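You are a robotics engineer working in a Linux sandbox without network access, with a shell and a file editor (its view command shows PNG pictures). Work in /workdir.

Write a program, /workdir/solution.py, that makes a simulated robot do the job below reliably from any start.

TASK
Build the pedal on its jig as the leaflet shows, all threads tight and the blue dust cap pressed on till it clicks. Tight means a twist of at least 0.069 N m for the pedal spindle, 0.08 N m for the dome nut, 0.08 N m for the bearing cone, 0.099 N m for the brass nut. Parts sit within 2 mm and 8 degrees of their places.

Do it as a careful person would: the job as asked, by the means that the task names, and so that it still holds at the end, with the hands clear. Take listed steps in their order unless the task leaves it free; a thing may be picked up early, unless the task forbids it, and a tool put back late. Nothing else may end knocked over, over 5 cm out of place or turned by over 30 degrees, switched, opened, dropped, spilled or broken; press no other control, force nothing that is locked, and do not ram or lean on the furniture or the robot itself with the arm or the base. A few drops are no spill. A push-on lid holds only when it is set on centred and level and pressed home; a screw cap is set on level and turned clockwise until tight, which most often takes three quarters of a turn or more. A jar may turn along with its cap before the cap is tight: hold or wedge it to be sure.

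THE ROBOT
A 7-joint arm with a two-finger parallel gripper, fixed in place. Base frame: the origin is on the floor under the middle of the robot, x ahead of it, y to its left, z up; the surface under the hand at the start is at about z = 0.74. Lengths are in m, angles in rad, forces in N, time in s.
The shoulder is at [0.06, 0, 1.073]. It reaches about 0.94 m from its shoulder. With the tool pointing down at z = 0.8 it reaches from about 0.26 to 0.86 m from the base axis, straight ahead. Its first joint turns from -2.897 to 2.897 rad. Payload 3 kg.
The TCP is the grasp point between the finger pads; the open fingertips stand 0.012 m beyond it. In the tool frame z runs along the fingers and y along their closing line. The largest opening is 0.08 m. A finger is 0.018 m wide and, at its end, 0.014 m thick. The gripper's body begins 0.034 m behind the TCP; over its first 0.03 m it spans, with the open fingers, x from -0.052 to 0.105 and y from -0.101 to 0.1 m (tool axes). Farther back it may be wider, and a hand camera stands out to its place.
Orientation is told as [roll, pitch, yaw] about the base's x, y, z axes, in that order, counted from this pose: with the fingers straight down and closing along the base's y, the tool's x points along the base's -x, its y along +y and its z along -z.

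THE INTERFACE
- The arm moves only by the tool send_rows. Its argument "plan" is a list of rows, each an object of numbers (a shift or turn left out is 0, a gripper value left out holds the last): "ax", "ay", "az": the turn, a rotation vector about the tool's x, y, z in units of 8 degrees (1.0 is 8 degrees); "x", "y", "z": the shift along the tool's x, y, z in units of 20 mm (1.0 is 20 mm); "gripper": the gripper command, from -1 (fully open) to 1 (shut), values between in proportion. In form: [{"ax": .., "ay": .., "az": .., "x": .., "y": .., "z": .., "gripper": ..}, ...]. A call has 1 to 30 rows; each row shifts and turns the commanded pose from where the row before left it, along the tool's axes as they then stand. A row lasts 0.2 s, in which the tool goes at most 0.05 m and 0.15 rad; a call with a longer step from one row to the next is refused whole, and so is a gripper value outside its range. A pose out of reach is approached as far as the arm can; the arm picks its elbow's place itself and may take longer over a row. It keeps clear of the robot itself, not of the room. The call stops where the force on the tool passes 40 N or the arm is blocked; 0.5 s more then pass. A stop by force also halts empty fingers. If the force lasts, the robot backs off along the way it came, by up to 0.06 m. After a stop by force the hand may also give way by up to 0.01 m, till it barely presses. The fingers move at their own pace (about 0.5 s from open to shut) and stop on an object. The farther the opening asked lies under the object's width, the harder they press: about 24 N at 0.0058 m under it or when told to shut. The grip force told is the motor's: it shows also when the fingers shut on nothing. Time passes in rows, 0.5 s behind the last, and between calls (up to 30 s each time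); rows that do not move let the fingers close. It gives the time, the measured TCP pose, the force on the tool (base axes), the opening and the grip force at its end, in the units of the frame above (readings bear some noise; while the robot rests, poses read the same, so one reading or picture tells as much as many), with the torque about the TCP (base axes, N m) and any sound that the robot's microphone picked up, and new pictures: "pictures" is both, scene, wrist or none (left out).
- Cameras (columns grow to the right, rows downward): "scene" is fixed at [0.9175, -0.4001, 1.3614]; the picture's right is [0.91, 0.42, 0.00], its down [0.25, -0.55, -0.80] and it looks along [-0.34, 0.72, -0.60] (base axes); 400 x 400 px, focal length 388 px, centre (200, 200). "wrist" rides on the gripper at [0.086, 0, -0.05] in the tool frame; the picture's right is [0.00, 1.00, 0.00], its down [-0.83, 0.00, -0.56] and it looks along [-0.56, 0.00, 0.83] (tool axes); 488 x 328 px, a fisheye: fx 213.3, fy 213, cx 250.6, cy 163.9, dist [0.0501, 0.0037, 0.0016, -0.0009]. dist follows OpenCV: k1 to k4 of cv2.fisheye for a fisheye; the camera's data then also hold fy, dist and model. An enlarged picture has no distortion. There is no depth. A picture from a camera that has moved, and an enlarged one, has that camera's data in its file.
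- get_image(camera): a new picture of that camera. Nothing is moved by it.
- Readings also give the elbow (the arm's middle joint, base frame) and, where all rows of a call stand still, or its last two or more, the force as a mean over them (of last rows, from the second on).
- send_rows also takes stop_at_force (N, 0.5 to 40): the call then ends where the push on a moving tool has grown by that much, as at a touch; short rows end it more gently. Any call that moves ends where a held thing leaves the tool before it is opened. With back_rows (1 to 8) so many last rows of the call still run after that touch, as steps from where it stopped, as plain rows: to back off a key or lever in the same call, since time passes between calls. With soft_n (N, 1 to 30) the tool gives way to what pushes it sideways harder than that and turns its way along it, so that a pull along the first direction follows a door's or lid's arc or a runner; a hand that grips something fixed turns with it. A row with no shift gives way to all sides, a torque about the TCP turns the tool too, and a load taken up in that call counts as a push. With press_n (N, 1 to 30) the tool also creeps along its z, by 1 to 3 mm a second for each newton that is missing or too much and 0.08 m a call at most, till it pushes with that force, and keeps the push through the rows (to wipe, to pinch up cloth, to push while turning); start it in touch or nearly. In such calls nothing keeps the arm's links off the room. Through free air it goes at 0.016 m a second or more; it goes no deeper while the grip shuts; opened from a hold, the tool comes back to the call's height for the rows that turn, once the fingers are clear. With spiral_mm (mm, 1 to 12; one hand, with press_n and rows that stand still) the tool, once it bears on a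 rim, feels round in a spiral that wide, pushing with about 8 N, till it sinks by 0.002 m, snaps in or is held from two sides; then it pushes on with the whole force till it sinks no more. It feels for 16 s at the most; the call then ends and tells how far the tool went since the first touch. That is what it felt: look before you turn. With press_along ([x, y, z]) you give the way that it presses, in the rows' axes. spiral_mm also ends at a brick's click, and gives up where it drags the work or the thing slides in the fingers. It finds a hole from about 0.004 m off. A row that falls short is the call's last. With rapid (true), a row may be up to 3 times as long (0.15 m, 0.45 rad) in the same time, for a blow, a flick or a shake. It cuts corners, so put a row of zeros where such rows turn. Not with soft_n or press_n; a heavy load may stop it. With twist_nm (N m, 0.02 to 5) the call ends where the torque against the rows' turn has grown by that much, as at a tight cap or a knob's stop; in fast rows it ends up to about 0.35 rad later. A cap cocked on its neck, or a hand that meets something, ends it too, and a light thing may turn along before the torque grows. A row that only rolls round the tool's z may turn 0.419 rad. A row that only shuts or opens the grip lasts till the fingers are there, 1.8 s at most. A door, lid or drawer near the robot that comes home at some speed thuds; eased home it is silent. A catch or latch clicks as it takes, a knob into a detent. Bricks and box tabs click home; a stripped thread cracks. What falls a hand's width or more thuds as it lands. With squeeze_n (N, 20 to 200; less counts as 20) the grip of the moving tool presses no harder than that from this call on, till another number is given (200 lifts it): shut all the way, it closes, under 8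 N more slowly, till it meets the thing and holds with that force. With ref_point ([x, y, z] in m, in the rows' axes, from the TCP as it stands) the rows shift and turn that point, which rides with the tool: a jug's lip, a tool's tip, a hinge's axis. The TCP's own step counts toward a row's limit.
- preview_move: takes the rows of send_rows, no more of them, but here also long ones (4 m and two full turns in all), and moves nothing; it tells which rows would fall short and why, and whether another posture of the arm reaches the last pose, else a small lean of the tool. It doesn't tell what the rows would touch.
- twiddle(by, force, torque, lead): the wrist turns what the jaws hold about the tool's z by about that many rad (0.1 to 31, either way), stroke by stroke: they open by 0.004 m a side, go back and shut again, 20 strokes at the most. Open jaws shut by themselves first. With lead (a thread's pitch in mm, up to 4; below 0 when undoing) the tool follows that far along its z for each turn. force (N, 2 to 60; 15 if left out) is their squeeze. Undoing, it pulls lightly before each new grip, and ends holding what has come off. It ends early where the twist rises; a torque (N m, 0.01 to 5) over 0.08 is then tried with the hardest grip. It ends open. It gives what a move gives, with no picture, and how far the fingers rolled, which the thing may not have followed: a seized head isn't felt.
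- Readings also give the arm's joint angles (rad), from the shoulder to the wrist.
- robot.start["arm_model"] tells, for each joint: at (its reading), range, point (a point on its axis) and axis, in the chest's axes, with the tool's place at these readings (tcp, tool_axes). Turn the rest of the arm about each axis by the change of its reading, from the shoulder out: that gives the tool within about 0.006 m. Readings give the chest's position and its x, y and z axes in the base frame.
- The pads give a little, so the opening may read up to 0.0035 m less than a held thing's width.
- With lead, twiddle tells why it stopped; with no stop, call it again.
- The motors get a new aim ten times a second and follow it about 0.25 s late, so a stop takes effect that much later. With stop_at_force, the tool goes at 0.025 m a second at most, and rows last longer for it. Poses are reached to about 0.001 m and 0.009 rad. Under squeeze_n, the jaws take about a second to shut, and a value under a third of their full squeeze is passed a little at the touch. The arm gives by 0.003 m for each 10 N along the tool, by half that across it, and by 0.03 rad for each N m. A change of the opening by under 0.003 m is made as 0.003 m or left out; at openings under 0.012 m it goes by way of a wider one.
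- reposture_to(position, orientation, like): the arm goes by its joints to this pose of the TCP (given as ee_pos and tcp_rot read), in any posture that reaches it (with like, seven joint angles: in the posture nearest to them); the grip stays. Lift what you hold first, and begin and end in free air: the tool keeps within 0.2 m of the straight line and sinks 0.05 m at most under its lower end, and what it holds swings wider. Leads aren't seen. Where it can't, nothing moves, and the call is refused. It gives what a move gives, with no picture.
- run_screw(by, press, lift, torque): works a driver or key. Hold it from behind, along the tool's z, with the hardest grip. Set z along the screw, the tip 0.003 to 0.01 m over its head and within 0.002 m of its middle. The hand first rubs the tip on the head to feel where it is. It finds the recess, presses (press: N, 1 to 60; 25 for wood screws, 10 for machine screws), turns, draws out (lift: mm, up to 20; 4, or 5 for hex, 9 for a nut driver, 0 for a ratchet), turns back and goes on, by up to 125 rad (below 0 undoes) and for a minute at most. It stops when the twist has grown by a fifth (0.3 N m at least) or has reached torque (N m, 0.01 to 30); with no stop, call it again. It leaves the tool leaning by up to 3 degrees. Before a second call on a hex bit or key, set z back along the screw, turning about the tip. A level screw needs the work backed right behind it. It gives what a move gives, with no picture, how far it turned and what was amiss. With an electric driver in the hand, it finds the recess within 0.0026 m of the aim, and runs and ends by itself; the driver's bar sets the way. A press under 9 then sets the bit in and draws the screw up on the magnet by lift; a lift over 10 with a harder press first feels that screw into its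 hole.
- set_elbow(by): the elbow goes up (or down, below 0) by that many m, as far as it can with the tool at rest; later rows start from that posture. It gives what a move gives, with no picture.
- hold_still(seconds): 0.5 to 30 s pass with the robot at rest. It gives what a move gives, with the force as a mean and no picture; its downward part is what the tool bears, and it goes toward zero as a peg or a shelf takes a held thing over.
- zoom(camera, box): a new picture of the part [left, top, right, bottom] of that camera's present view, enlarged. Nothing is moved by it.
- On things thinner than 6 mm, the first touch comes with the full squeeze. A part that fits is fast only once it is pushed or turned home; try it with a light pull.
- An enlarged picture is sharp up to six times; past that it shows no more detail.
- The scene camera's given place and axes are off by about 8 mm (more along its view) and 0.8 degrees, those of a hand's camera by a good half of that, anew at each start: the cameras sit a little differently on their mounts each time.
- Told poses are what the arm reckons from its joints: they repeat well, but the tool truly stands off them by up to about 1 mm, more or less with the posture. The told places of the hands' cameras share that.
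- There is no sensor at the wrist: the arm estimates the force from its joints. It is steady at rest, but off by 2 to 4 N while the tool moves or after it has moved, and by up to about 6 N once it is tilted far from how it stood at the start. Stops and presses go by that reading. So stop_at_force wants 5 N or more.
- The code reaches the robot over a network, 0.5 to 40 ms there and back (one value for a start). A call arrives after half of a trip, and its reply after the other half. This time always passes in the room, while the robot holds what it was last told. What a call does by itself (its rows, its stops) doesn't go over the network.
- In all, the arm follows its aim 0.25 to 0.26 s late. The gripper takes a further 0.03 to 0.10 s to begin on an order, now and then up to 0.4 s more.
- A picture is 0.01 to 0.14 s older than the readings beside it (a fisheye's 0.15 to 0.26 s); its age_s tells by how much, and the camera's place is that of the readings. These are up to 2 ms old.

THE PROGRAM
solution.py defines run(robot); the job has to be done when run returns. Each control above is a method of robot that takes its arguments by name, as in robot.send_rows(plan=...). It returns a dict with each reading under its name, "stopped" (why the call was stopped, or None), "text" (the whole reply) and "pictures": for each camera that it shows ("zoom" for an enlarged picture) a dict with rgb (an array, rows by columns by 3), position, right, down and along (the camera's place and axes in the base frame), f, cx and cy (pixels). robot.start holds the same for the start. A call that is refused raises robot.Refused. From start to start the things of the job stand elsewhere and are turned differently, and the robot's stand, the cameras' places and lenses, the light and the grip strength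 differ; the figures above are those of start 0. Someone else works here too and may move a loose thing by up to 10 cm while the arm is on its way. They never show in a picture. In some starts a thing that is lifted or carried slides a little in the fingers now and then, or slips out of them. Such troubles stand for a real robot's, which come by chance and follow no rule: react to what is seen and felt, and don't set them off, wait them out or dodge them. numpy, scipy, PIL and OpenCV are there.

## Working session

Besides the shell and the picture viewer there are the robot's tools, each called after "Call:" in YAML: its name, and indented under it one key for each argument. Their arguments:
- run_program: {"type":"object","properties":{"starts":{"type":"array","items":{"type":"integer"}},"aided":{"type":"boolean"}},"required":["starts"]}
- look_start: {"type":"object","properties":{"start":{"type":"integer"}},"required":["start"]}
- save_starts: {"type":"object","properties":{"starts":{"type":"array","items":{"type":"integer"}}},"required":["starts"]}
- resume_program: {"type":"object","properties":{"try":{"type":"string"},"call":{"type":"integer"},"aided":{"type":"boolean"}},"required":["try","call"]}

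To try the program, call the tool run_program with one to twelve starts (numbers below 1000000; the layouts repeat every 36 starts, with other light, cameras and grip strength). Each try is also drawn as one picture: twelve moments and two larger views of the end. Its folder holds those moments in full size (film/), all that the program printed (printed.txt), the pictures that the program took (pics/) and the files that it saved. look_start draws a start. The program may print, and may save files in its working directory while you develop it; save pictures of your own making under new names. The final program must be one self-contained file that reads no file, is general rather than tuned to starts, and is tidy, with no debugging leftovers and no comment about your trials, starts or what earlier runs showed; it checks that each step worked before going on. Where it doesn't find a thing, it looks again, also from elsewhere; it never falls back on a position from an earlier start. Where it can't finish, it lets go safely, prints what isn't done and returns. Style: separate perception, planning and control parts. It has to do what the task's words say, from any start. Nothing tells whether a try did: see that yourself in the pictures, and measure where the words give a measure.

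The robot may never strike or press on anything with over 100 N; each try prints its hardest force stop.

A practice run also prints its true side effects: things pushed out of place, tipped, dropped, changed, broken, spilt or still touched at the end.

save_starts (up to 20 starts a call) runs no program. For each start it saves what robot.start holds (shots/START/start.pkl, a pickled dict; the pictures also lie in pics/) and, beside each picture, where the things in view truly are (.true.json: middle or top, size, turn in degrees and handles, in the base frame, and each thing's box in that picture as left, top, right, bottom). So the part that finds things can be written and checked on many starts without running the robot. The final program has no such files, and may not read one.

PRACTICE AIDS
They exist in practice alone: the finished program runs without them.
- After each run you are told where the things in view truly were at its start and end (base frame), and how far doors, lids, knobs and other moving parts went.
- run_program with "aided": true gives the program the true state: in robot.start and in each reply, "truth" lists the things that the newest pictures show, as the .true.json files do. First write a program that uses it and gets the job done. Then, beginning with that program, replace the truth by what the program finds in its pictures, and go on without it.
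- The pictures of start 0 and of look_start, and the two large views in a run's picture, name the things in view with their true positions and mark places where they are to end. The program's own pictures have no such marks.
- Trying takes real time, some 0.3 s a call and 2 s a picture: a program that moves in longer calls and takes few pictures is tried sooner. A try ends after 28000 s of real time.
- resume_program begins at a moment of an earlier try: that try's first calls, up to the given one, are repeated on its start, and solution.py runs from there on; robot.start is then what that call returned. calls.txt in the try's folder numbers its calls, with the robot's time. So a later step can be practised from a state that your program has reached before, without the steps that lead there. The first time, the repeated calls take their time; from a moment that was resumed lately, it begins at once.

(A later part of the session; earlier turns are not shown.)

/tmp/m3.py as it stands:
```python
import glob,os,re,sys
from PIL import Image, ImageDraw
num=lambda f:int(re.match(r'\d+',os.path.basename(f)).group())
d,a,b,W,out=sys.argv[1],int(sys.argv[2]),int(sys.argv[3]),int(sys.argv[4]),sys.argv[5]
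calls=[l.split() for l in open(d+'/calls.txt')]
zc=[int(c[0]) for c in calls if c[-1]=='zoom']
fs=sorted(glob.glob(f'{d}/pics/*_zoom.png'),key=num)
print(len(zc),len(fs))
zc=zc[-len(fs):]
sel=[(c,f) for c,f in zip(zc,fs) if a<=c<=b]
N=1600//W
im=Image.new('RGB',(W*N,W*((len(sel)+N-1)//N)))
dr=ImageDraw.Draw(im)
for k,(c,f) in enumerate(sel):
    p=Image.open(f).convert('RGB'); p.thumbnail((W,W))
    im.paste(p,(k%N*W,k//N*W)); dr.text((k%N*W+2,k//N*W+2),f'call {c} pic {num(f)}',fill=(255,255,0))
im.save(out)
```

Call:
run_program:
  starts: [792,794,796,799,800,805,807,808,809,816,820,826]

```text
start 792: the program ran to its end; ended at 1628 s after 873 calls; force stops 0; side effects: none; picture: runs/066_start792/film.png
truly, at the start (base frame, m): red seal ring middle [0.394, 0.386, 0.766], turned -51.0 degrees; ball cage middle [0.432, 0.339, 0.764], turned -51.0 degrees; ball cage middle [0.47, 0.292, 0.764], turned -51.0 degrees; rod plate middle [0.611, 0.206, 0.783], turned 101.0 degrees; pedal barrel middle [0.594, 0.418, 0.785], turned -51.0 degrees; rubber block middle [0.733, 0.054, 0.785], turned -12.0 degrees; amber reflector middle [0.759, 0.177, 0.779], turned -45.0 degrees; rubber block middle [0.68, 0.284, 0.785], turned 104.0 degrees; amber reflector middle [0.8, 0.136, 0.779], turned -45.0 degrees; cup plate middle [0.473, 0.372, 0.767], turned -51.0 degrees; cone washer middle [0.758, 0.093, 0.763], turned -45.0 degrees; pedal spindle middle [0.541, 0.484, 0.816], turned -51.0 degrees; dome nut middle [0.869, 0.043, 0.746], turned 23.0 degrees; bearing cone middle [0.717, 0.134, 0.766], turned -45.0 degrees; brass nut middle [0.799, 0.052, 0.763], turned -45.0 degrees; blue dust cap middle [0.737, 0.265, 0.754], turned 114.0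 degrees
truly, at the end (base frame, m): rod plate middle [0.647, 0.28, 0.843], turned 135.0 degrees; pedal barrel middle [0.647, 0.279, 0.842], turned -8.0 degrees; rubber block middle [0.623, 0.303, 0.842], turned 135.0 degrees; amber reflector middle [0.677, 0.25, 0.846], turned -44.0 degrees; rubber block middle [0.67, 0.256, 0.842], turned -45.0 degrees; cup plate middle [0.647, 0.28, 0.88], turned -46.0 degrees; dome nut middle [0.668, 0.258, 0.886], turned 176.0 degrees; dome nut middle [0.626, 0.301, 0.886], turned -34.0 degrees; blue dust cap middle [0.647, 0.28, 0.894], turned 115.0 degrees; steel parts board middle [0.505, 0.398, 0.754], turned -51.0 degrees; pedal leaflet middle [0.871, 0.457, 0.873], turned -35.0 degrees; rubber parts board middle [0.786, 0.122, 0.753], turned -45.0 degrees
The pedal is built.

start 794: the program ran to its end; ended at 1725 s after 938 calls; force stops 0; side effects: none; picture: runs/066_start794/film.png
truly, at the start (base frame, m): red seal ring middle [0.385, 0.413, 0.766], turned -41.0 degrees; ball cage middle [0.43, 0.373, 0.764], turned -41.0 degrees; ball cage middle [0.474, 0.333, 0.764], turned -41.0 degrees; rod plate middle [0.441, 0.602, 0.783], turned 26.0 degrees; pedal barrel middle [0.576, 0.478, 0.785], turned -41.0 degrees; rubber block middle [0.706, 0.407, 0.775], turned -168.0 degrees; amber reflector middle [0.747, 0.224, 0.779], turned -42.0 degrees; rubber block middle [0.568, 0.177, 0.775], turned -71.0 degrees; amber reflector middle [0.79, 0.185, 0.779], turned -42.0 degrees; cup plate middle [0.464, 0.412, 0.767], turned -41.0 degrees; cone washer middle [0.749, 0.14, 0.763], turned -42.0 degrees; pedal spindle middle [0.512, 0.535, 0.816], turned -41.0 degrees; dome nut middle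 [0.532, 0.301, 0.746], turned -54.0 degrees; dome nut middle [0.667, 0.332, 0.756], turned 179.0 degrees; bearing cone middle [0.707, 0.179, 0.766], turned -42.0 degrees; brass nut middle [0.792, 0.101, 0.763], turned -42.0 degrees
truly, at the end (base frame, m): rod plate middle [0.647, 0.35, 0.843], turned -45.0 degrees; pedal barrel middle [0.647, 0.35, 0.842], turned 1.0 degrees; rubber block middle [0.624, 0.373, 0.842], turned 135.0 degrees; amber reflector middle [0.679, 0.32, 0.846], turned -44.0 degrees; rubber block middle [0.671, 0.327, 0.842], turned -44.0 degrees; cup plate middle [0.647, 0.35, 0.88], turned -46.0 degrees; dome nut middle [0.626, 0.371, 0.886], turned -124.0 degrees; dome nut middle [0.669, 0.329, 0.886], turned -61.0 degrees; blue dust cap middle [0.647, 0.35, 0.894], turned 25.0 degrees; steel parts board middle [0.492, 0.443, 0.754], turned -41.0 degrees; pedal leaflet middle [0.756, 0.612, 0.873], turned -37.0 degrees; rubber parts board middle [0.776, 0.17, 0.753], turned -42.0 degrees
The pedal is built.

start 796: the program ran to its end; ended at 311 s after 184 calls; force stops 0; side effects: none; picture: runs/066_start796/film.png
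truly, at the start (base frame, m): red seal ring middle [0.324, 0.487, 0.766], turned -54.0 degrees; ball cage middle [0.359, 0.438, 0.764], turned -54.0 degrees; ball cage middle [0.394, 0.39, 0.764], turned -54.0 degrees; rod plate middle [0.581, 0.458, 0.792], turned 132.0 degrees; pedal barrel middle [0.525, 0.509, 0.785], turned -54.0 degrees; rubber block middle [0.493, 0.249, 0.775], turned -96.0 degrees; amber reflector middle [0.693, 0.28, 0.779], turned -45.0 degrees; rubber block middle [0.573, 0.317, 0.775], turned -158.0 degrees; amber reflector middle [0.734, 0.239, 0.779], turned -45.0 degrees; cup plate middle [0.401, 0.469, 0.767], turned -54.0 degrees; cone washer middle [0.691, 0.196, 0.763], turned -45.0 degrees; pedal spindle middle [0.476, 0.578, 0.816], turned -54.0 degrees; bearing cone middle [0.65, 0.237, 0.766], turned -45.0 degrees; brass nut middle [0.732, 0.155, 0.763], turned -45.0 degrees; blue dust cap middle [0.647, 0.471, 0.754], turned -2.0 degrees; folded yellow t-shirt middle [0.23, 0.718, 0.771], turned -44.0 degrees
truly, at the end (base frame, m): red seal ring middle [0.324, 0.487, 0.766], turned -54.0 degrees; ball cage middle [0.359, 0.438, 0.764], turned -54.0 degrees; ball cage middle [0.394, 0.39, 0.764], turned -54.0 degrees; rod plate middle [0.581, 0.458, 0.792], turned 132.0 degrees; pedal barrel middle [0.525, 0.509, 0.785], turned -54.0 degrees; rubber block middle [0.493, 0.249, 0.775], turned -96.0 degrees; amber reflector middle [0.692, 0.279, 0.779], turned -43.0 degrees; rubber block middle [0.573, 0.317, 0.775], turned -158.0 degrees; amber reflector middle [0.733, 0.239, 0.779], turned -45.0 degrees; cup plate middle [0.401, 0.469, 0.767], turned -54.0 degrees; cone washer middle [0.691, 0.196, 0.763], turned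 -45.0 degrees; pedal spindle middle [0.476, 0.578, 0.816], turned -54.0 degrees; dome nut middle [0.485, 0.343, 0.746], turned 99.0 degrees; dome nut middle [0.498, 0.386, 0.746], turned -57.0 degrees; bearing cone middle [0.65, 0.237, 0.766], turned -45.0 degrees; brass nut middle [0.732, 0.155, 0.763], turned -45.0 degrees
Stopped: there is no place to put the dome nut down.
Not done: spindle, seal, cage, rod plate, barrel, block, block, reflector, reflector, cup plate, dome nut, dome nut, cage, cone, washer, brass nut, cap.

start 799: the program ran to its end; ended at 2082 s after 1064 calls; force stops 0; side effects: none; picture: runs/066_start799/film.png
truly, at the start (base frame, m): red seal ring middle [0.809, 0.336, 0.766], turned 180.0 degrees; ball cage middle [0.689, 0.337, 0.764], turned 180.0 degrees; rod plate middle [0.87, 0.178, 0.784], turned -55.0 degrees; pedal barrel middle [0.709, 0.161, 0.785], turned 180.0 degrees; rubber block middle [0.493, 0.371, 0.775], turned -127.0 degrees; amber reflector middle [0.416, 0.245, 0.779], turned -179.0 degrees; rubber block middle [0.382, -0.015, 0.775], turned -64.0 degrees; amber reflector middle [0.358, 0.244, 0.779], turned -179.0 degrees; cup plate middle [0.749, 0.284, 0.767], turned 180.0 degrees; cone washer middle [0.357, 0.304, 0.763], turned -179.0 degrees; pedal spindle middle [0.794, 0.16, 0.816], turned 180.0 degrees; dome nut middle [0.276, 0.224, 0.756], turned -61.0 degrees; bearing cone middle [0.415, 0.305, 0.766], turned -179.0 degrees; brass nut middle [0.299, 0.303, 0.763], turned -179.0 degrees; blue dust cap middle [0.554, 0.399, 0.754], turned -106.0 degrees; pedal leaflet middle [0.644, 0.004, 0.873], turned -180.0 degrees
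truly, at the end (base frame, m): rod plate middle [0.54, 0.245, 0.843], turned -1.0 degrees; pedal barrel middle [0.54, 0.245, 0.842], turned 119.0 degrees; rubber block middle [0.574, 0.245, 0.842], turned 0.0 degrees; amber reflector middle [0.497, 0.245, 0.846], turned -179.0 degrees; rubber block middle [0.507, 0.245, 0.842], turned -179.0 degrees; cup plate middle [0.54, 0.245, 0.88], turned 178.0 degrees; dome nut middle [0.51, 0.245, 0.886], turned -13.0 degrees; dome nut middle [0.57, 0.244, 0.886], turned 79.0 degrees; blue dust cap middle [0.54, 0.245, 0.894], turned -164.0 degrees; pedal leaflet middle [0.644, 0.004, 0.873], turned -180.0 degrees; steel parts board middle [0.749, 0.242, 0.754], turned 180.0 degrees; rubber parts board middle [0.357, 0.264, 0.753], turned -179.0 degrees
The pedal is built.

start 800: the program ran to its end; ended at 2017 s after 1100 calls; force stops 0; side effects: none; picture: runs/066_start800/film.png
truly, at the start (base frame, m): red seal ring middle [0.411, 0.363, 0.766], turned -49.0 degrees; ball cage middle [0.45, 0.318, 0.764], turned -49.0 degrees; ball cage middle [0.489, 0.272, 0.764], turned -49.0 degrees; rod plate middle [0.607, 0.224, 0.75], turned 116.0 degrees; pedal barrel middle [0.609, 0.403, 0.785], turned -49.0 degrees; rubber block middle [0.644, 0.091, 0.775], turned 67.0 degrees; amber reflector middle [0.827, 0.175, 0.779], turned -43.0 degrees; rubber block middle [0.64, 0.174, 0.775], turned 63.0 degrees; amber reflector middle [0.87, 0.136, 0.779], turned -43.0 degrees; cup plate middle [0.489, 0.352, 0.767], turned -49.0 degrees; cone washer middle [0.829, 0.092, 0.763], turned -43.0 degrees; pedal spindle middle [0.554, 0.467, 0.816], turned -49.0 degrees; bearing cone middle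 [0.786, 0.132, 0.766], turned -43.0 degrees; brass nut middle [0.871, 0.053, 0.763], turned -43.0 degrees; blue dust cap middle [0.696, 0.16, 0.754], turned -90.0 degrees; steel parts board middle [0.521, 0.379, 0.754], turned -49.0 degrees
truly, at the end (base frame, m): rod plate middle [0.718, 0.279, 0.843], turned 135.0 degrees; pedal barrel middle [0.718, 0.279, 0.842], turned 11.0 degrees; rubber block middle [0.741, 0.256, 0.842], turned -44.0 degrees; rubber block middle [0.694, 0.303, 0.842], turned 135.0 degrees; cup plate middle [0.718, 0.279, 0.88], turned -46.0 degrees; dome nut middle [0.696, 0.301, 0.886], turned -146.0 degrees; dome nut middle [0.739, 0.258, 0.886], turned 105.0 degrees; blue dust cap middle [0.718, 0.279, 0.894], turned -49.0 degrees; steel parts board middle [0.521, 0.379, 0.754], turned -49.0 degrees; pedal leaflet middle [0.886, 0.5, 0.873], turned -56.0 degrees; rubber parts board middle [0.856, 0.121, 0.753], turned -43.0 degrees
The pedal is built.

start 805: the program ran to its end; ended at 1798 s after 982 calls; force stops 0; side effects: none; picture: runs/066_start805/film.png
truly, at the start (base frame, m): red seal ring middle [0.3, 0.544, 0.766], turned -56.0 degrees; ball cage middle [0.333, 0.494, 0.764], turned -56.0 degrees; ball cage middle [0.367, 0.445, 0.764], turned -56.0 degrees; rod plate middle [0.433, 0.362, 0.783], turned 39.0 degrees; pedal barrel middle [0.501, 0.56, 0.785], turned -56.0 degrees; rubber block middle [0.679, 0.44, 0.753], turned 36.0 degrees; amber reflector middle [0.67, 0.323, 0.779], turned -48.0 degrees; rubber block middle [0.806, 0.289, 0.785], turned -53.0 degrees; amber reflector middle [0.709, 0.279, 0.779], turned -48.0 degrees; cup plate middle [0.376, 0.524, 0.767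], turned -56.0 degrees; cone washer middle [0.664, 0.24, 0.763], turned -48.0 degrees; pedal spindle middle [0.453, 0.631, 0.816], turned -56.0 degrees; bearing cone middle [0.626, 0.283, 0.766], turned -48.0 degrees; brass nut middle [0.703, 0.196, 0.763], turned -48.0 degrees; blue dust cap middle [0.582, 0.462, 0.764], turned 84.0 degrees; folded yellow t-shirt middle [0.194, 0.753, 0.771], turned -44.0 degrees
truly, at the end (base frame, m): rod plate middle [0.576, 0.421, 0.843], turned -46.0 degrees; pedal barrel middle [0.576, 0.421, 0.842], turned -11.0 degrees; rubber block middle [0.599, 0.397, 0.842], turned -46.0 degrees; amber reflector middle [0.606, 0.39, 0.846], turned -46.0 degrees; rubber block middle [0.553, 0.445, 0.842], turned 134.0 degrees; cup plate middle [0.577, 0.421, 0.88], turned -47.0 degrees; dome nut middle [0.555, 0.442, 0.886], turned 148.0 degrees; dome nut middle [0.597, 0.399, 0.886], turned 120.0 degrees; blue dust cap middle [0.577, 0.421, 0.894], turned 97.0 degrees; steel parts board middle [0.411, 0.547, 0.754], turned -56.0 degrees; pedal leaflet middle [0.754, 0.612, 0.873], turned -42.0 degrees; rubber parts board middle [0.694, 0.266, 0.753], turned -48.0 degrees
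The pedal is built.

start 807: the program ran to its end; ended at 1769 s after 976 calls; force stops 0; side effects: none; picture: runs/066_start807/film.png
truly, at the start (base frame, m): red seal ring middle [0.4, 0.448, 0.766], turned -44.0 degrees; ball cage middle [0.443, 0.407, 0.764], turned -44.0 degrees; ball cage middle [0.487, 0.365, 0.764], turned -44.0 degrees; rod plate middle [0.398, 0.573, 0.783], turned -148.0 degrees; pedal barrel middle [0.594, 0.506, 0.785], turned -44.0 degrees; rubber block middle [0.581, 0.335, 0.775], turned -154.0 degrees; amber reflector middle [0.725, 0.264, 0.779], turned -49.0 degrees; rubber block middle [0.628, 0.302, 0.775], turned 97.0 degrees; amber reflector middle [0.763, 0.22, 0.779], turned -49.0 degrees; cup plate middle [0.479, 0.444, 0.767], turned -44.0 degrees; pedal spindle middle [0.532, 0.565, 0.816], turned -44.0 degrees; bearing cone middle [0.68, 0.225, 0.766], turned -49.0 degrees; blue dust cap middle [0.783, 0.419, 0.754], turned 63.0 degrees
truly, at the end (base frame, m): rod plate middle [0.682, 0.386, 0.843], turned 135.0 degrees; pedal barrel middle [0.682, 0.386, 0.842], turned 4.0 degrees; rubber block middle [0.706, 0.362, 0.842], turned -45.0 degrees; rubber block middle [0.658, 0.409, 0.842], turned 135.0 degrees; amber reflector middle [0.651, 0.416, 0.846], turned -45.0 degrees; cup plate middle [0.683, 0.386, 0.88], turned -46.0 degrees; dome nut middle [0.661, 0.407, 0.886], turned 44.0 degrees; dome nut middle [0.704, 0.364, 0.886], turned -126.0 degrees; blue dust cap middle [0.683, 0.386, 0.894], turned 88.0 degrees; steel parts board middle [0.508, 0.475, 0.754], turned -44.0 degrees; pedal leaflet middle [0.902, 0.548, 0.873], turned -41.0 degrees; rubber parts board middle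 [0.748, 0.207, 0.753], turned -49.0 degrees
The pedal is built.

start 808: the program ran to its end; ended at 1745 s after 928 calls; force stops 0; side effects: none; picture: runs/066_start808/film.png
truly, at the start (base frame, m): red seal ring middle [0.388, 0.313, 0.766], turned -26.0 degrees; ball cage middle [0.442, 0.287, 0.764], turned -26.0 degrees; ball cage middle [0.496, 0.26, 0.764], turned -26.0 degrees; rod plate middle [0.568, 0.196, 0.783], turned -52.0 degrees; pedal barrel middle [0.555, 0.427, 0.785], turned -26.0 degrees; rubber block middle [0.86, -0.018, 0.775], turned 96.0 degrees; amber reflector middle [0.778, 0.175, 0.779], turned -49.0 degrees; rubber block middle [0.704, -0.028, 0.775], turned -131.0 degrees; amber reflector middle [0.816, 0.131, 0.779], turned -49.0 degrees; cup plate middle [0.465, 0.333, 0.767], turned -26.0 degrees; pedal spindle middle [0.479, 0.464, 0.816], turned -26.0 degrees; bearing cone middle [0.733, 0.135, 0.766], turned -49.0 degrees; blue dust cap middle [0.535, 0.143, 0.754], turned 20.0 degrees
truly, at the end (base frame, m): rod plate middle [0.682, 0.244, 0.843], turned -46.0 degrees; pedal barrel middle [0.682, 0.244, 0.842], turned -133.0 degrees; rubber block middle [0.659, 0.269, 0.842], turned 135.0 degrees; rubber block middle [0.705, 0.22, 0.842], turned -45.0 degrees; amber reflector middle [0.652, 0.275, 0.846], turned -45.0 degrees; cup plate middle [0.683, 0.244, 0.88], turned -47.0 degrees; dome nut middle [0.703, 0.223, 0.886], turned -177.0 degrees; dome nut middle [0.662, 0.266, 0.886], turned 43.0 degrees; blue dust cap middle [0.683, 0.244, 0.894], turned -40.0 degrees; steel parts board middle [0.483, 0.371, 0.754], turned -26.0 degrees; pedal leaflet middle [0.881, 0.446,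 0.873], turned -42.0 degrees; rubber parts board middle [0.801, 0.118, 0.753], turned -49.0 degrees
The pedal is built.

start 809: the program ran to its end; ended at 1539 s after 834 calls; force stops 0; side effects: none; picture: runs/066_start809/film.png
truly, at the start (base frame, m): red seal ring middle [0.272, 0.425, 0.766], turned -49.0 degrees; ball cage middle [0.312, 0.38, 0.764], turned -49.0 degrees; ball cage middle [0.352, 0.335, 0.764], turned -49.0 degrees; rod plate middle [0.535, 0.25, 0.783], turned 57.0 degrees; pedal barrel middle [0.471, 0.467, 0.785], turned -49.0 degrees; rubber block middle [0.468, 0.342, 0.775], turned -144.0 degrees; amber reflector middle [0.67, 0.257, 0.779], turned -45.0 degrees; rubber block middle [0.622, 0.046, 0.775], turned -105.0 degrees; amber reflector middle [0.711, 0.216, 0.779], turned -45.0 degrees; cup plate middle [0.351, 0.415, 0.767], turned -49.0 degrees; cone washer middle [0.668, 0.173, 0.763], turned -45.0 degrees; pedal spindle middle [0.414, 0.53, 0.816], turned -49.0 degrees; dome nut middle [0.817, 0.24, 0.756], turned -150.0 degrees; dome nut middle [0.689, 0.337, 0.746], turned -163.0 degrees; bearing cone middle [0.627, 0.214, 0.766], turned -45.0 degrees; brass nut middle [0.709, 0.132, 0.763], turned -45.0 degrees
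truly, at the end (base frame, m): rod plate middle [0.576, 0.351, 0.843], turned 134.0 degrees; pedal barrel middle [0.576, 0.351, 0.842], turned 11.0 degrees; rubber block middle [0.6, 0.327, 0.842], turned -45.0 degrees; amber reflector middle [0.607, 0.321, 0.846], turned -45.0 degrees; rubber block middle [0.553, 0.374, 0.842], turned 135.0 degrees; cup plate middle [0.577, 0.35, 0.88], turned -47.0 degrees; dome nut middle [0.555, 0.372, 0.886], turned 76.0 degrees; dome nut middle [0.597, 0.329, 0.886], turned 140.0 degrees; blue dust cap middle [0.577, 0.35, 0.894], turned -117.0 degrees; pedal leaflet middle [0.753, 0.53, 0.873], turned -35.0 degrees; steel parts board middle [0.383, 0.442, 0.754], turned -49.0 degrees; rubber parts board middle [0.696, 0.201, 0.753], turned -45.0 degrees
The pedal is built.

start 816: the program ran to its end; ended at 1945 s after 1070 calls; force stops 0; side effects: none; picture: runs/066_start816/film.png
truly, at the start (base frame, m): red seal ring middle [0.379, 0.437, 0.766], turned -49.0 degrees; ball cage middle [0.419, 0.392, 0.764], turned -49.0 degrees; ball cage middle [0.458, 0.346, 0.764], turned -49.0 degrees; rod plate middle [0.344, 0.563, 0.783], turned -56.0 degrees; pedal barrel middle [0.578, 0.477, 0.785], turned -49.0 degrees; rubber block middle [0.607, 0.252, 0.753], turned -29.0 degrees; amber reflector middle [0.721, 0.259, 0.779], turned -36.0 degrees; rubber block middle [0.925, 0.202, 0.754], turned 73.0 degrees; amber reflector middle [0.768, 0.224, 0.779], turned -36.0 degrees; cup plate middle [0.458, 0.426, 0.767], turned -49.0 degrees; pedal spindle middle [0.522, 0.541, 0.816], turned -49.0 degrees; bearing cone middle [0.685, 0.21, 0.766], turned -36.0 degrees; blue dust cap middle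 [0.574, 0.159, 0.754], turned -134.0 degrees; steel parts board middle [0.49, 0.453, 0.754], turned -49.0 degrees
truly, at the end (base frame, m): rod plate middle [0.647, 0.35, 0.843], turned -45.0 degrees; pedal barrel middle [0.647, 0.35, 0.842], turned 7.0 degrees; rubber block middle [0.623, 0.373, 0.842], turned 135.0 degrees; rubber block middle [0.67, 0.327, 0.842], turned -44.0 degrees; amber reflector middle [0.616, 0.38, 0.846], turned -45.0 degrees; cup plate middle [0.647, 0.35, 0.88], turned -46.0 degrees; dome nut middle [0.626, 0.371, 0.886], turned -66.0 degrees; dome nut middle [0.668, 0.329, 0.886], turned -167.0 degrees; blue dust cap middle [0.647, 0.35, 0.894], turned -57.0 degrees; pedal leaflet middle [0.765, 0.57, 0.873], turned -51.0 degrees; steel parts board middle [0.49, 0.453, 0.754], turned -49.0 degrees; rubber parts board middle [0.756, 0.208, 0.753], turned -36.0 degrees
The pedal is built.

start 820: the program ran to its end; ended at 1799 s after 991 calls; force stops 0; side effects: none; picture: runs/066_start820/film.png
truly, at the start (base frame, m): red seal ring middle [0.344, 0.408, 0.766], turned -27.0 degrees; ball cage middle [0.397, 0.381, 0.764], turned -27.0 degrees; ball cage middle [0.451, 0.354, 0.764], turned -27.0 degrees; rod plate middle [0.276, 0.366, 0.783], turned -46.0 degrees; pedal barrel middle [0.513, 0.519, 0.785], turned -27.0 degrees; rubber block middle [0.669, -0.037, 0.775], turned -80.0 degrees; amber reflector middle [0.734, 0.216, 0.779], turned -44.0 degrees; rubber block middle [0.505, 0.229, 0.775], turned -47.0 degrees; amber reflector middle [0.776, 0.176, 0.779], turned -44.0 degrees; cup plate middle [0.421, 0.427, 0.767], turned -27.0 degrees; pedal spindle middle [0.437, 0.558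, 0.816], turned -27.0 degrees; bearing cone middle [0.692, 0.173, 0.766], turned -44.0 degrees; blue dust cap middle [0.581, 0.246, 0.754], turned 56.0 degrees; steel parts board middle [0.44, 0.465, 0.754], turned -27.0 degrees
truly, at the end (base frame, m): rod plate middle [0.612, 0.315, 0.843], turned -45.0 degrees; pedal barrel middle [0.612, 0.315, 0.842], turned 18.0 degrees; rubber block middle [0.587, 0.339, 0.842], turned 135.0 degrees; rubber block middle [0.635, 0.292, 0.842], turned -45.0 degrees; cup plate middle [0.612, 0.315, 0.88], turned -46.0 degrees; dome nut middle [0.633, 0.294, 0.886], turned -119.0 degrees; dome nut middle [0.59, 0.336, 0.886], turned 171.0 degrees; blue dust cap middle [0.612, 0.315, 0.894], turned 148.0 degrees; steel parts board middle [0.44, 0.465, 0.754], turned -27.0 degrees; pedal leaflet middle [0.865, 0.448, 0.873], turned -45.0 degrees; rubber parts board middle [0.762, 0.162, 0.753], turned -44.0 degrees
The pedal is built.

start 826: the program ran to its end; ended at 1865 s after 1007 calls; force stops 0; side effects: none; picture: runs/066_start826/film.png
truly, at the start (base frame, m): red seal ring middle [0.324, 0.366, 0.766], turned -48.0 degrees; ball cage middle [0.364, 0.321, 0.764], turned -48.0 degrees; ball cage middle [0.405, 0.277, 0.764], turned -48.0 degrees; rod plate middle [0.379, 0.493, 0.783], turned 24.0 degrees; pedal barrel middle [0.521, 0.41, 0.785], turned -48.0 degrees; rubber block middle [0.821, 0.315, 0.754], turned 17.0 degrees; amber reflector middle [0.705, 0.221, 0.779], turned -45.0 degrees; rubber block middle [0.892, 0.347, 0.775], turned 60.0 degrees; amber reflector middle [0.746, 0.18, 0.779], turned -45.0 degrees; cup plate middle [0.403, 0.356, 0.767], turned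 -48.0 degrees; cone washer middle [0.704, 0.138, 0.763], turned -45.0 degrees; pedal spindle middle [0.464, 0.473, 0.816], turned -48.0 degrees; bearing cone middle [0.663, 0.179, 0.766], turned -45.0 degrees; blue dust cap middle [0.675, 0.098, 0.764], turned -110.0 degrees; steel parts board middle [0.434, 0.385, 0.754], turned -48.0 degrees; folded yellow t-shirt middle [0.23, 0.647, 0.771], turned -44.0 degrees
truly, at the end (base frame, m): rod plate middle [0.612, 0.315, 0.843], turned -45.0 degrees; pedal barrel middle [0.612, 0.315, 0.842], turned -6.0 degrees; rubber block middle [0.635, 0.292, 0.842], turned -44.0 degrees; amber reflector middle [0.643, 0.285, 0.846], turned -43.0 degrees; rubber block middle [0.589, 0.339, 0.842], turned 135.0 degrees; cup plate middle [0.612, 0.315, 0.88], turned -47.0 degrees; dome nut middle [0.591, 0.337, 0.886], turned -15.0 degrees; dome nut middle [0.633, 0.294, 0.886], turned 180.0 degrees; blue dust cap middle [0.612, 0.315, 0.894], turned -62.0 degrees; steel parts board middle [0.434, 0.385, 0.754], turned -48.0 degrees; pedal leaflet middle [0.732, 0.557, 0.873], turned -40.0 degrees; rubber parts board middle [0.732, 0.166, 0.753], turned -45.0 degrees
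The pedal is built.
```

```bash
cd /workdir && cp -r src dev/src066; awk '$2>60' runs/066_start796/calls.txt | cut -c1-160| tr '\n' ';'; python3 /tmp/m3.py runs/066_start796 60 190 200 /tmp/a.png; sed -n 400,520p src/44_grasp.py
```

```text
55 75.2 s send_rows;56 76.2 s hold_still;57 76.2 s zoom;58 83.9 s send_rows;59 86.8 s send_rows;60 87.8 s hold_still;61 87.8 s zoom;62 88.7 s send_rows;63 89.7 s hold_still;64 90.4 s send_rows;65 91.4 s hold_still;66 92.1 s send_rows;67 94.0 s send_rows;68 95.0 s hold_still;69 95.9 s send_rows;70 97.0 s send_rows;71 102.2 s send_rows;72 103.2 s hold_still;73 103.2 s zoom;74 104.2 s send_rows;75 105.2 s hold_still;76 107.5 s send_rows;77 108.4 s send_rows;78 109.5 s send_rows;79 114.9 s send_rows;80 115.9 s hold_still;81 115.9 s zoom;82 122.5 s send_rows;83 123.5 s hold_still;84 123.5 s zoom;85 143.2 s send_rows;86 144.2 s hold_still;87 144.2 s zoom;88 147.7 s send_rows;89 148.7 s hold_still;90 148.7 s zoom;91 163.9 s send_rows;92 164.9 s hold_still;93 164.9 s zoom;94 165.8 s send_rows;95 166.8 s hold_still;96 167.5 s send_rows;97 168.5 s hold_still;98 169.2 s send_rows;99 171.1 s send_rows;100 172.1 s hold_still;101 173.7 s send_rows;102 174.8 s send_rows;103 178.8 s send_rows;104 179.8 s hold_still;105 179.8 s zoom;106 180.8 s send_rows;107 181.8 s hold_still;108 182.5 s send_rows;109 183.5 s hold_still;110 184.2 s send_rows;111 185.2 s hold_still;112 187.9 s send_rows;113 191.4 s send_rows;114 192.1 s send_rows;115 193.2 s send_rows;116 197.2 s send_rows;117 198.2 s hold_still;118 198.2 s zoom;119 199.2 s send_rows;120 200.2 s hold_still;121 200.9 s send_rows;122 201.9 s hold_still;123 205.6 s send_rows;124 206.3 s send_rows;125 207.8 s send_rows;126 211.0 s send_rows;127 212.0 s hold_still;128 212.0 s zoom;129 218.5 s send_rows;130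 219.5 s hold_still;131 219.5 s zoom;132 227.6 s send_rows;133 229.7 s send_rows;134 230.7 s hold_still;135 230.7 s zoom;136 233.4 s send_rows;137 236.7 s send_rows;138 237.7 s hold_still;139 237.7 s get_image;140 237.8 s zoom;141 237.8 s zoom;142 237.9 s zoom;143 237.9 s zoom;144 239.9 s send_rows;145 240.9 s hold_still;146 240.9 s get_image;147 241.0 s zoom;148 241.1 s zoom;149 241.1 s zoom;150 241.2 s zoom;151 241.2 s zoom;152 241.3 s zoom;153 243.3 s send_rows;154 244.3 s hold_still;155 244.3 s get_image;156 244.3 s zoom;157 244.4 s zoom;158 244.4 s zoom;159 244.5 s zoom;160 264.7 s send_rows;161 265.7 s hold_still;162 265.7 s zoom;163 277.1 s send_rows;164 278.1 s hold_still;165 278.1 s zoom;166 283.7 s send_rows;167 284.7 s hold_still;168 284.7 s zoom;169 285.6 s send_rows;170 286.6 s hold_still;171 287.4 s send_rows;172 288.4 s hold_still;173 290.1 s send_rows;174 291.1 s hold_still;175 292.0 s send_rows;176 293.1 s send_rows;177 297.5 s send_rows;178 298.5 s hold_still;179 298.5 s zoom;180 299.6 s send_rows;181 302.6 s send_rows;182 303.5 s send_rows;183 310.1 s send_rows;184 310.8 s send_rows;57 57
            yield from sorted(filter(None, found), key=lambda stop: stop.cost)

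    def refuge(self, part, grip, peg):
        """A stop at which a held part goes back into the pose that it had on its peg, or else onto a bare spot."""
        space = self.space()
        stops = [self.stop(space, peg @ turn @ grip.hold.inv(), 0.04, grip.width, 0) for turn in part.kind.turns if peg]
        return cheapest_stop(stops) or next(self.set_downs(space, part, grip, self.spots(part, space)), None)

    def slides(self, space, part, means):
        """Straight slides that free a part, the cheapest first: the cost, a pose of what moves it, and the shift.

        `means` gives, for a shift, the costs and poses of the ways in which the part could be moved by that.
        """
        floor, brink, found = self.world.floor(part.centre), min(self.world.edge_distance(part.centre), 0.05), []
        for angle in np.arange(0, 360, 10) * DEG:
            for length in np.arange(5, 75, 5) * MM:
                shift = length * along(angle)
                end = part.pose.shifted(shift)
                lifted = (end.shifted(height * MM * Z) for height in (1.5, 3.5, 5.5))
                ways = not any(space.touches(part.shape, pose, 0, -DECK) for pose in lifted) and means(shift)
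                if not ways or self.world.edge_distance(part.centre + shift) < brink:
                    break
                if np.ptp(self.world.floor(end(part.shape.centre) + 4 * MM * lattice(1, 1, 0))) < MM:
                    fall = max(floor - np.percentile(self.world.floor(end(part.shape.core)), 80), 0)
                    dearer = self.prospect(space, part, end.shifted(-fall * Z), 500)
                    if dearer < HARD:
                        found += [(cost + dearer + 20 * length + 4 * (fall > MM), pose, shift) for cost, pose in ways]
                    if dearer < 3:
                        break
        return sorted(found, key=rating)

    def sweep(self, part, paddle):
        """The best way to take a reflector and push a small part with it to where the jaws can reach that."""
        space, blade, turns = self.space([part, paddle]), paddle.shape, paddle.kind.turns
        height = self.world.floor(part.centre) + 1.5 * MM

        def blades(shift):
            way, length = unit(shift), np.linalg.norm(shift) + BLADE_GAP
            rear = ((part.pose(part.shape.hull) - part.centre) @ way).min() - BLADE_GAP - blade.high[0]
            behind = upright([*(part.centre + rear * way)[:2], height], heading(way))
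            starts = [(abs(off) / 2, behind @ Pose(off * MM * Y)) for off in (0, 2, -2, 4, -4)]
            return [(cost, start) for cost, start in starts if not any(
                space.touches(blade, start.shifted(share * length * way), MM, 0) for share in steps(length, 4 * MM))]

        def push(grip, cost, start, shift):
            tool, stroke = start @ grip.hold.inv(), shift + BLADE_GAP * unit(shift)
            return self.stop(space, tool, 0.025, grip.width, cost, [tool.shifted(share * stroke) for share in QUARTERS])

        def place(grip):
            stops = (push(grip, cost, start @ turn, shift) for cost, start, shift in slides for turn in turns)
            return cheapest_stop(itertools.islice(filter(None, stops), 4))

        slides = self.slides(space, part, blades)
        return self.cheapest(self.space([paddle]), paddle, lambda grip: slides[0][0], place, UTMOST) if slides else None

    def drag(self, part):
        """The best stop from which the shut fingertips can draw a low part along to where the jaws can reach it."""
        if np.ptp(part.pose(part.shape.hull)[:, 2]) > 0.02:
            return None
        space = self.space([part])
        presses = [(cost, tool) for cost, tool in sorted(self.presses(part), key=rating)
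                   if self.kinematics.within_reach(tool) and self.room(space, shaft(tool), 0)]

        def fingers(shift):
            free = ((cost, tool) for cost, tool in presses
                    if all(space.hand_fits(tool.shifted(share * shift), 0) for share in QUARTERS[::-1]))
            return list(itertools.islice(free, 8))

        stops = (self.stop(space, tool, 0.02, 0, cost, [tool.shifted(share * shift) for share in QUARTERS])
                 for cost, tool, shift in self.slides(space, part, fingers)
                 if self.room(space, shaft(tool.shifted(shift)), 0))
        return cheapest_stop(itertools.islice(filter(None, stops), 40))

    def presses(self, part):
        """The costs and poses with which the shut fingertips rest on top of a part."""
        alone, skin = Space(self.world, self.kinematics, [(part.shape, part.pose)]), part.pose(part.shape.skin)
        size = part.shape.high - part.shape.low
        length = part.pose.R[:, size.argmax()] * (size.max() - 8 * MM)
        for share in steps(np.linalg.norm(length), 0.015) - 0.5:
            spot = part.centre + share * length
            top = skin[np.argmax(skin[:, 2] - 0.3 * np.linalg.norm((skin - spot)[:, :2], axis=1))]
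            for yaw, lean, aside in itertools.product(range(0, 360, 15), (0, 15, -15, 30, -30, -45), (0, 1, -1)):
                R = tool_axes(yaw * DEG, lean * DEG)
                tool = Pose(top - R @ [8.4 * MM * np.sign(-R[2, 0].round(3)), 0.01 * aside, TIPS], R)
                if alone.hand_fits(tool.shifted(MM * Z), 0, 0.1 * MM):
                    yield 2 * abs(share) + 2 * abs(aside) + self.pick_cost(abs(lean) * DEG, 0), tool

    def station(self, space, eye, yaw, lean=0.0):
        """A tool pose and posture with the camera at a point, or as little nearer the robot as need be."""
        R = tool_axes(yaw, lean)
        inward = unit((self.kinematics.shoulder - eye) * [1, 1, 0])
        for shift in (0, 0.03, 0.06, -0.03, 0.1, -0.06, 0.15, -0.1, 0.2, -0.15, -0.2, -0.26):
            tool = Pose(eye + shift * inward - R @ CAMERA_MOUNT.p, R)
            joints = space.posture(tool) if space.hand_fits(tool, 0.08, 12 * MM) else None
            if joints is not None:
                return tool, joints
        return None

    def viewpoint(self, space, points, joints, other_eyes=()):
        """A tool pose and posture for a clear, near look at the points, from another side than the other eyes."""
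        centre, top = points.mean(0), points[:, 2].max()
        offsets, heights = ((0.01, 0), (0.06, 0), (0.06, 20), (0, -15)), (0.035, 0.07, 0.11, 0.16, 0.22)
        options = []
        for yaw, (back, lean), height in itertools.product(np.arange(0, 360, 20) * DEG, offsets, heights):
            tool = Pose([*(centre - back * along(yaw))[:2], top + height], tool_axes(yaw, lean * DEG))
            sight = (tool @ CAMERA_MOUNT).p - centre
            cost = 14 * np.linalg.norm(sight) + abs(lean) / 40 + 3 * max(0, 0.6 - unit(sight)[2])
            for other_eye in other_eyes:
                apart = math.acos(np.clip(unit(sight) @ unit(other_eye - centre), -1, 1))
                cost += 5 * max(0, 0.75 - apart) + 0.3 * apart
            options.append((cost, tool))
        best = math.inf, None
        for cost, tool in sorted(options, key=rating):
            way_down = (space.hand_fits(tool.shifted(height * Z), 0.08, 10 * MM) for height in (0, 0.03, 0.06))
            if cost < best[0] and self.kinematics.within_reach(tool) and all(way_down):
                cost += 5 * self.shade(space, tool, points) + self.doubt(tool)
                posture = space.posture(tool) if cost < best[0] else None
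                if posture is not None and not space.traps(tool, posture):
                    cost += 0.15 * abs(posture - joints).max() + strain(posture)
                    best = min(best, (cost, (tool, posture)), key=rating)
        return best[1]
```

View /tmp/a.png

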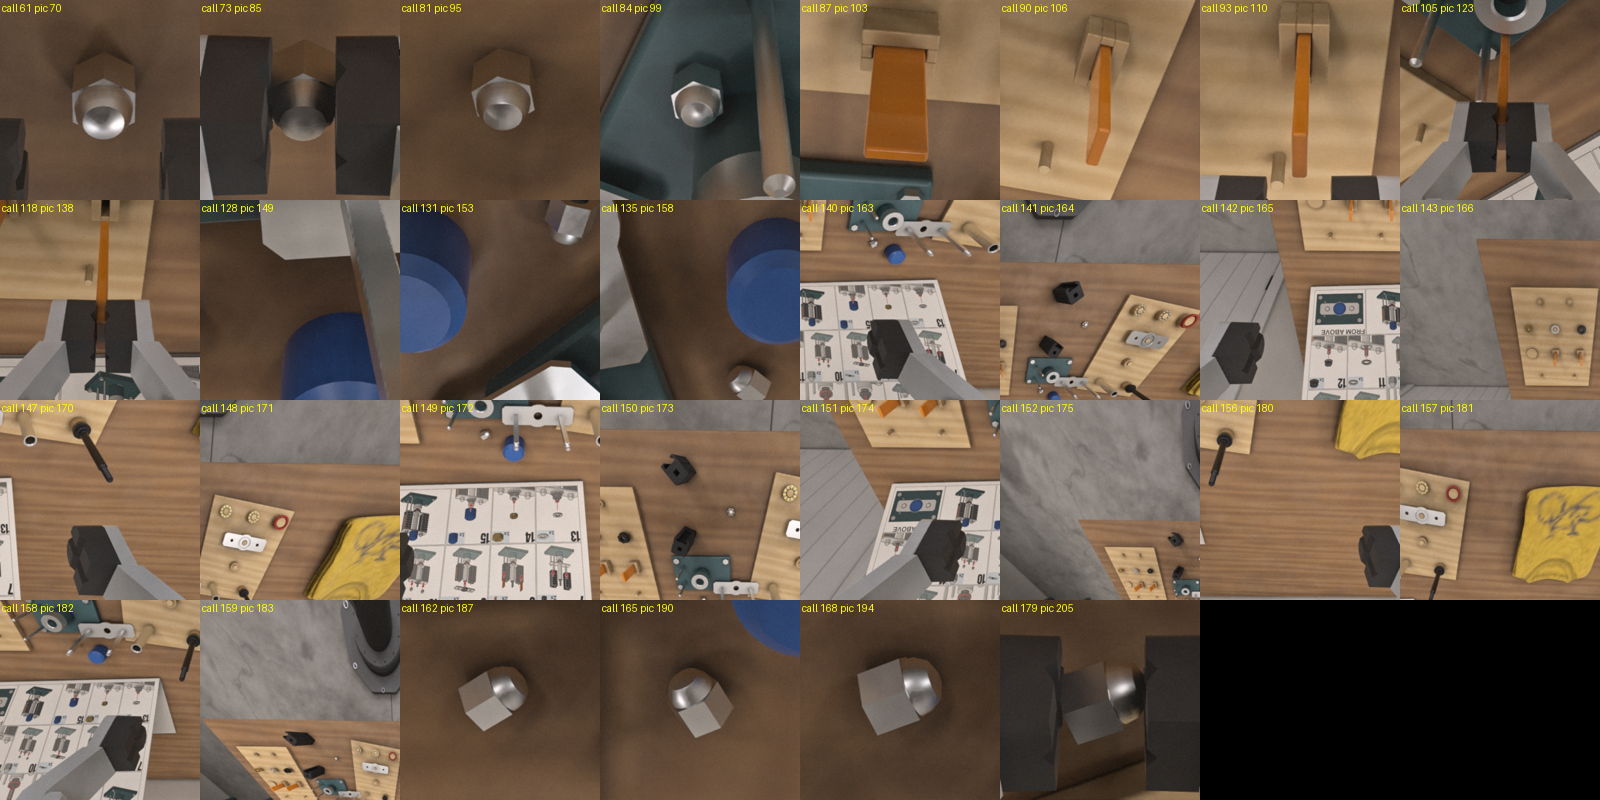

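```bash
cd /workdir && cat dev/t41.txt; sed -n 90,200p dev/trace.py | cut -c1-220; cat src/42_space.py | sed -n 60,147p
```

```text
LAST=3; DROPS={400:{1:3},401:{1:6},403:{1:9},405:{1:1},367:{1:12}}
if not os.getcwd().endswith('374'): Builder.prepare=lambda s:s.scout.account()
@wrapf(Planner,'awkward')
def _(old,s): r=old(s); tlog('awkward',[p.name for p in r]); return r
@wrapf(Arm,'align')
def _(old,s,T,pt,*a,**k):
    c=ST['calls']; r=old(s,T,pt,*a,**k); tlog(' align',ST['calls']-c,np.round((s.pose(pt)-T(pt))*1e3,1),'%.1fdeg'%(s.pose.gap(T)[1]/DEG)); return r
@wrapf(Hand,'take')
def _(old,s,part,grip,*a):
    old(s,part,grip,*a); tlog(' took o%.1f/%.1f F%.0f'%(s.arm.opening*1e3,grip.width*1e3,s.arm.squeeze),'off',np.round((s.grip.hold(grip.contact)-grip.hold(grip.contact))*1e3,1))
@wrapf(Hand,'lower')
def _(old,s,z,*a):
    r=old(s,z,*a)
    if r>1.2*MM: tlog(' lower short %.1f'%(r*1e3),ST['F'],np.round(s.arm.joints,2))
    return r
@wrapf(Hand,'release')
def _(old,s,o): tlog(' release',jf(s.world,s.arm.pose@s.grip.hold)); old(s,o)
@wrapf(G,'find_parts')
def _(old,w,views,parts,*a):
    t=time.process_time(); parts=list(parts); old(w,views,parts,*a)
    ims=[]
    for v in views:
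        im=v.rgb
        for th in w.known(): 
            v2=copy.copy(v); v2.rgb=im; im=ov(v2,th.shape,th.pose)
        ims.append(im)
    N[0]+=1; cv2.imwrite('o%03d_survey.jpg'%N[0],np.hstack([cv2.resize(i,(i.shape[1]*800//i.shape[0],800),interpolation=cv2.INTER_AREA) for i in ims])[...,::-1]); case('survey',N[0],views=views)
    tlog('survey #%d'%N[0],'%.1fs'%(time.process_time()-t),'; '.join('%s %s'%(p.name,jf(w,p.pose)) for p in parts if not w.on_peg(p)))
@wrapf(Calibration,'solve')
def _(old,s,jig,a,b): case('cal',0,jig=jig,views=a,fingers=b); r=old(s,jig,a,b); tlog('cal',len(a),'s%.2f'%edge_support(JIG.shape,r,a)[0],fmt(r),np.round(s.values*1e3,1)); return r
@wrapf(Builder,'perform')
def _(old,s,step):
    k=STEPS.index(step)
    if k>=LAST: raise SystemExit
    if not os.path.exists('s%d.pkl'%k): pickle.dump(dict(calls=ST['calls'],world=wstate(s.world),start={k:v for k,v in ST['start'].items() if k in('arm_model','pictures')}),open('s%d.pkl'%k,'wb'))
    tlog('== STEP',k,step.part,'real %d cpu %d'%(time.time()-T0,time.process_time())); return old(s,step)
@wrapf(Builder,'square')
def _(old,s,step):
    g=s.arm.grip
    def grip(*a,**k): g(*a,**k); tlog(' square o%.1f'%(s.arm.opening*1e3),ST['F'],jf(s.world,s.arm.pose))
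    s.arm.grip=grip
    def truth():
        if 'truth' not in ST['start']: return
        v=View(ST['start']['pictures']['scene']); out={}
        for z,h in ((0.05,9),(0.1,35)):
            c=v.project(s.world.jig.pose([0,0,z])); t=s.arm.robot.zoom(camera='scene',box=[float(x) for x in (*(c-h),*(c+h))])['truth']
            t=t['things'] if isinstance(t,dict) and 'things' in t else t
            for x in t: out[(x['name'],tuple(x['centre']))]=x['yaw']
        tlog('TRUTH','; '.join('%s %s'%(k[0],y) for k,y in sorted(out.items()) if any(n in k[0] for n in('spindle','plate','block','nut','cone'))))
    def safe():
        try: truth()
        except Exception as e: tlog('TRUTH failed',repr(e)[:200])
    if step is STEPS[5]: safe()
    try: old(s,step)
    finally: del s.arm.grip
    if step is STEPS[6]: safe()
@wrapf(Builder,'persist')
def _(old,s,*a):
    try: return old(s,*a)
    except (Trouble,s.refused): raise
    except Exception:
        import traceback; log(traceback.format_exc()); print('CRASH'); raise
@wrapf(Builder,'__init__')
def _(old,s,r): ST['b']=s; old(s,r)
def unpk(x):
    if isinstance(x,tuple) and len(x)==3 and isinstance(x[0],str) and x[0]=='P': return Pose(x[1],x[2])
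    if isinstance(x,tuple) and len(x)==3 and isinstance(x[0],str) and x[0]=='V':
        v=View.__new__(View); v.__dict__.update({k:unpk(y) for k,y in x[1].items()}); v.rgb=cv2.imdecode(x[2],1)
        back=v.pose.inv()@v.tool; v.hand=[(PALM,back)]+[(FINGERS[s],back@Pose(s*v.opening/2*Y)) for s in FINGERS]; return v
    if isinstance(x,list): return [unpk(y) for y in x]
    return x
def restore(w,d):
    w.level,w.table=d['level'],d['table']
    for t,p in zip([w.jig,w.leaflet]+w.boards+w.parts,d['poses']): t.pose=unpk(p)
    w.built=[w.parts[i] for i in d['built']]; return w
LAST=99; RESUME=None; DROPS={}
@wrapf(Hand,'travel')
def _(old,s,*a):
    todo=DROPS.get(int(os.getcwd().split('start')[-1]),[]); k=len(s.world.built)
    ST['drop']=bool(s.part and k in todo and s.part.name==STEPS[k].part)
    if ST['drop']: ST['n']=todo.pop(k)
    return old(s,*a)
@wrapf(Arm,'run')
def _(old,s,poses,openings=(),**k):
    if not (ST.get('drop') and len(poses)>3): return old(s,poses,openings,**k)
    ST['drop']=False; n=min(ST['n'],len(poses)-1)
    old(s,(poses+poses[-1:]*3)[:n+3],[(n,min(s.opening+.012,.08))]); s.grip(0); tlog('INDUCED DROP',jf(ST['b'].world,s.pose))
    return 'the held thing left the tool'
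@wrapf(G,'run')
def _(old,robot):
    if RESUME:
        d=pickle.load(open(RESUME,'rb')); ST['calls']=d['calls']
        for k,v in d['start'].items(): robot.start[k]=v
        def build(s):
            restore(s.world,d['world']); s.arm.calibration.values=d['world']['cal']; s.arm.calibration.mount=unpk(d['world'].get('mount',CAMERA_MOUNT)); s.arm._read(robot.start)
            for step in STEPS[len(s.world.built):]: s.persist(functools.partial(s.perform,step),8)
            for k in (5,6): s.persist(functools.partial(s.square,STEPS[k]),3)
        Builder.build=build
    ST['start']=robot.start
    try: old(Spy(robot))
    except SystemExit: pass
    except Exception:
        import traceback; log(traceback.format_exc()); print('CRASH')
    import resource; tlog('END real %d cpu %d rss %d'%(time.time()-T0,time.process_time(),resource.getrusage(0).ru_maxrss/1000))
            lowest = min(a[2], b[2]) - radius
            near = self.cloud[np.searchsorted(self.heights, lowest):] - a
            share = np.clip(near @ (b - a) / ((b - a) @ (b - a)), 0, 1)
            if lowest < self.world.level or (np.linalg.norm(near - np.outer(share, b - a), axis=1) < radius).any():
                return False
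        return True

    def posture(self, tool):
        """A posture that reaches the pose with the arm clear of everything, or None."""
        joints = self.kinematics.posture(tool)
        return joints if joints is not None and self.arm_fits(joints) else None

    def passable(self, tool, openings, load, margin):
        """`load` is the shape and the hold of what the hand carries, or None. It gets room to slide down."""
        sags = (0, min(1.2 * margin, 0.014)) if load else ()
        return (all(self.hand_fits(tool, opening, margin) for opening in openings)
                and not any(self.touches(load[0], (tool @ load[1]).shifted(-sag * Z), 0.7 * margin) for sag in sags))

    def route(self, start, joints, goal, goal_joints, openings, load):
        """The poses that lead up, those that lead across as low as is safe, and those that lead down to the goal."""
        turn, change = wrap(facing(goal) - facing(start)), goal_joints - joints
        turn += 2 * math.pi * round((change[0] + change[2] - change[6] - turn) / (2 * math.pi))
        unturned = Pose(goal.p, rot(-turn * Z) @ goal.R)
        distance, angle = start.gap(unturned)
        sweep = np.linalg.norm((goal.p - start.p)[:2]) + 0.12 * (abs(turn) + angle)
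        margin = np.clip(0.3 * sweep, MM, 12 * MM)

        def crossing(height, shares):
            rise = np.maximum(height - np.array([start.p[2], goal.p[2]]), 0)
            return [start.toward(unturned, s).turned(s * turn * Z).shifted(rise @ [1 - s, s] * Z) for s in shares]

        for height in np.arange(min(start.p[2], goal.p[2]), max(goal.p[2], start.p[2], self.ceiling) + 0.01, 0.01):
            if all(self.passable(tool, openings, load, margin) for tool in crossing(height, steps(sweep, 0.015))):
                break
        across = crossing(height, steps(max(distance / 0.036, (abs(turn) + angle) / 0.135), 1))
        up = between(start, across[0], 0.03, 1) + across[:1] if height > start.p[2] else []
        return up, across[1:], across[-1:] + descent(across[-1], goal) if height > goal.p[2] else []

    def ladder(self, pose, joints, openings, load):
        """Poses that lead up from one, each with its posture. They go aside where the joints are at their limits."""
        def rung(goal):
            postures = self.kinematics.follow(joints, [goal])
            return postures and (self.arm_fits(postures[0]) or not self.arm_fits(joints)) and (goal, postures[0])

        def easing():
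            asides = [pose.shifted(0.015 * along(angle * DEG)) for angle in range(0, 360, 30)]
            asides += [pose.turned(0.08 * axis) for axis in (X, -X, Y, -Y, Z, -Z)]
            for aside, posture in sorted(filter(None, map(rung, asides)), key=lambda found: strain(found[1])):
                clear = (self.passable(pose.toward(aside, share), openings, load, 3 * MM) for share in (0.5, 1))
                if strain(posture) < strain(joints) - 0.002 and all(clear):
                    return aside, posture
            return None

        yield pose, joints
        while pose.p[2] < self.ceiling and (onward := rung(pose.shifted(0.02 * Z)) or easing()):
            pose, joints = onward
            yield onward

    def free(self, a, b, openings, load):
        """Whether the joints can turn evenly from one posture to another with room to spare."""
        postures = (a + share * (b - a) for share in steps(np.abs(b - a).max(), 0.06))
        return all(self.passable(self.kinematics.chain(posture)[2].shifted(-0.02 * Z), openings, load, 0.025)
                   and self.arm_fits(posture, -math.inf) for posture in postures)

    def exit(self, rungs, openings, load):
        """The number of a ladder's first rung from which the arm can be raised freely, and to what posture; or None."""
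        return next(((i, raised) for i, (_, joints) in enumerate(rungs) for raised in self.kinematics.raised(joints)
                     if self.free(joints, raised, openings, load)), None)

    def traps(self, pose, joints):
        """Whether a posture is so strained that the arm could not be raised from it."""
        return strain(joints) > 0 and self.exit(self.ladder(pose, joints, [0.04], None), [0.04], None) is None

    def swing(self, start, joints, goal, goal_joints, openings, load):
        """Poses that lead up, postures through which the joints then turn freely, and poses that lead down; or None."""
        def way(i, j, *postures):
            return [pose for pose, _ in up[:i + 1]], [*postures, down[j][1]], [pose for pose, _ in down[j::-1]]

        up, down = (list(self.ladder(*end, openings, load)) for end in ((start, joints), (goal, goal_joints)))
        for height in np.arange(max(start.p[2], goal.p[2]), max(start.p[2], goal.p[2], self.ceiling) + 0.02, 0.02):
            i, j = (np.argmin([abs(pose.p[2] - height) for pose, _ in rungs]) for rungs in (up, down))
            if self.free(up[i][1], down[j][1], openings, load):
                return way(i, j)
        exits = [self.exit(rungs, openings, load) for rungs in (up, down)]
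        if None in exits:
            return None
        (i, first), (j, second) = exits
        return way(i, j, first, second) if self.free(first, second, openings, load) else None
```

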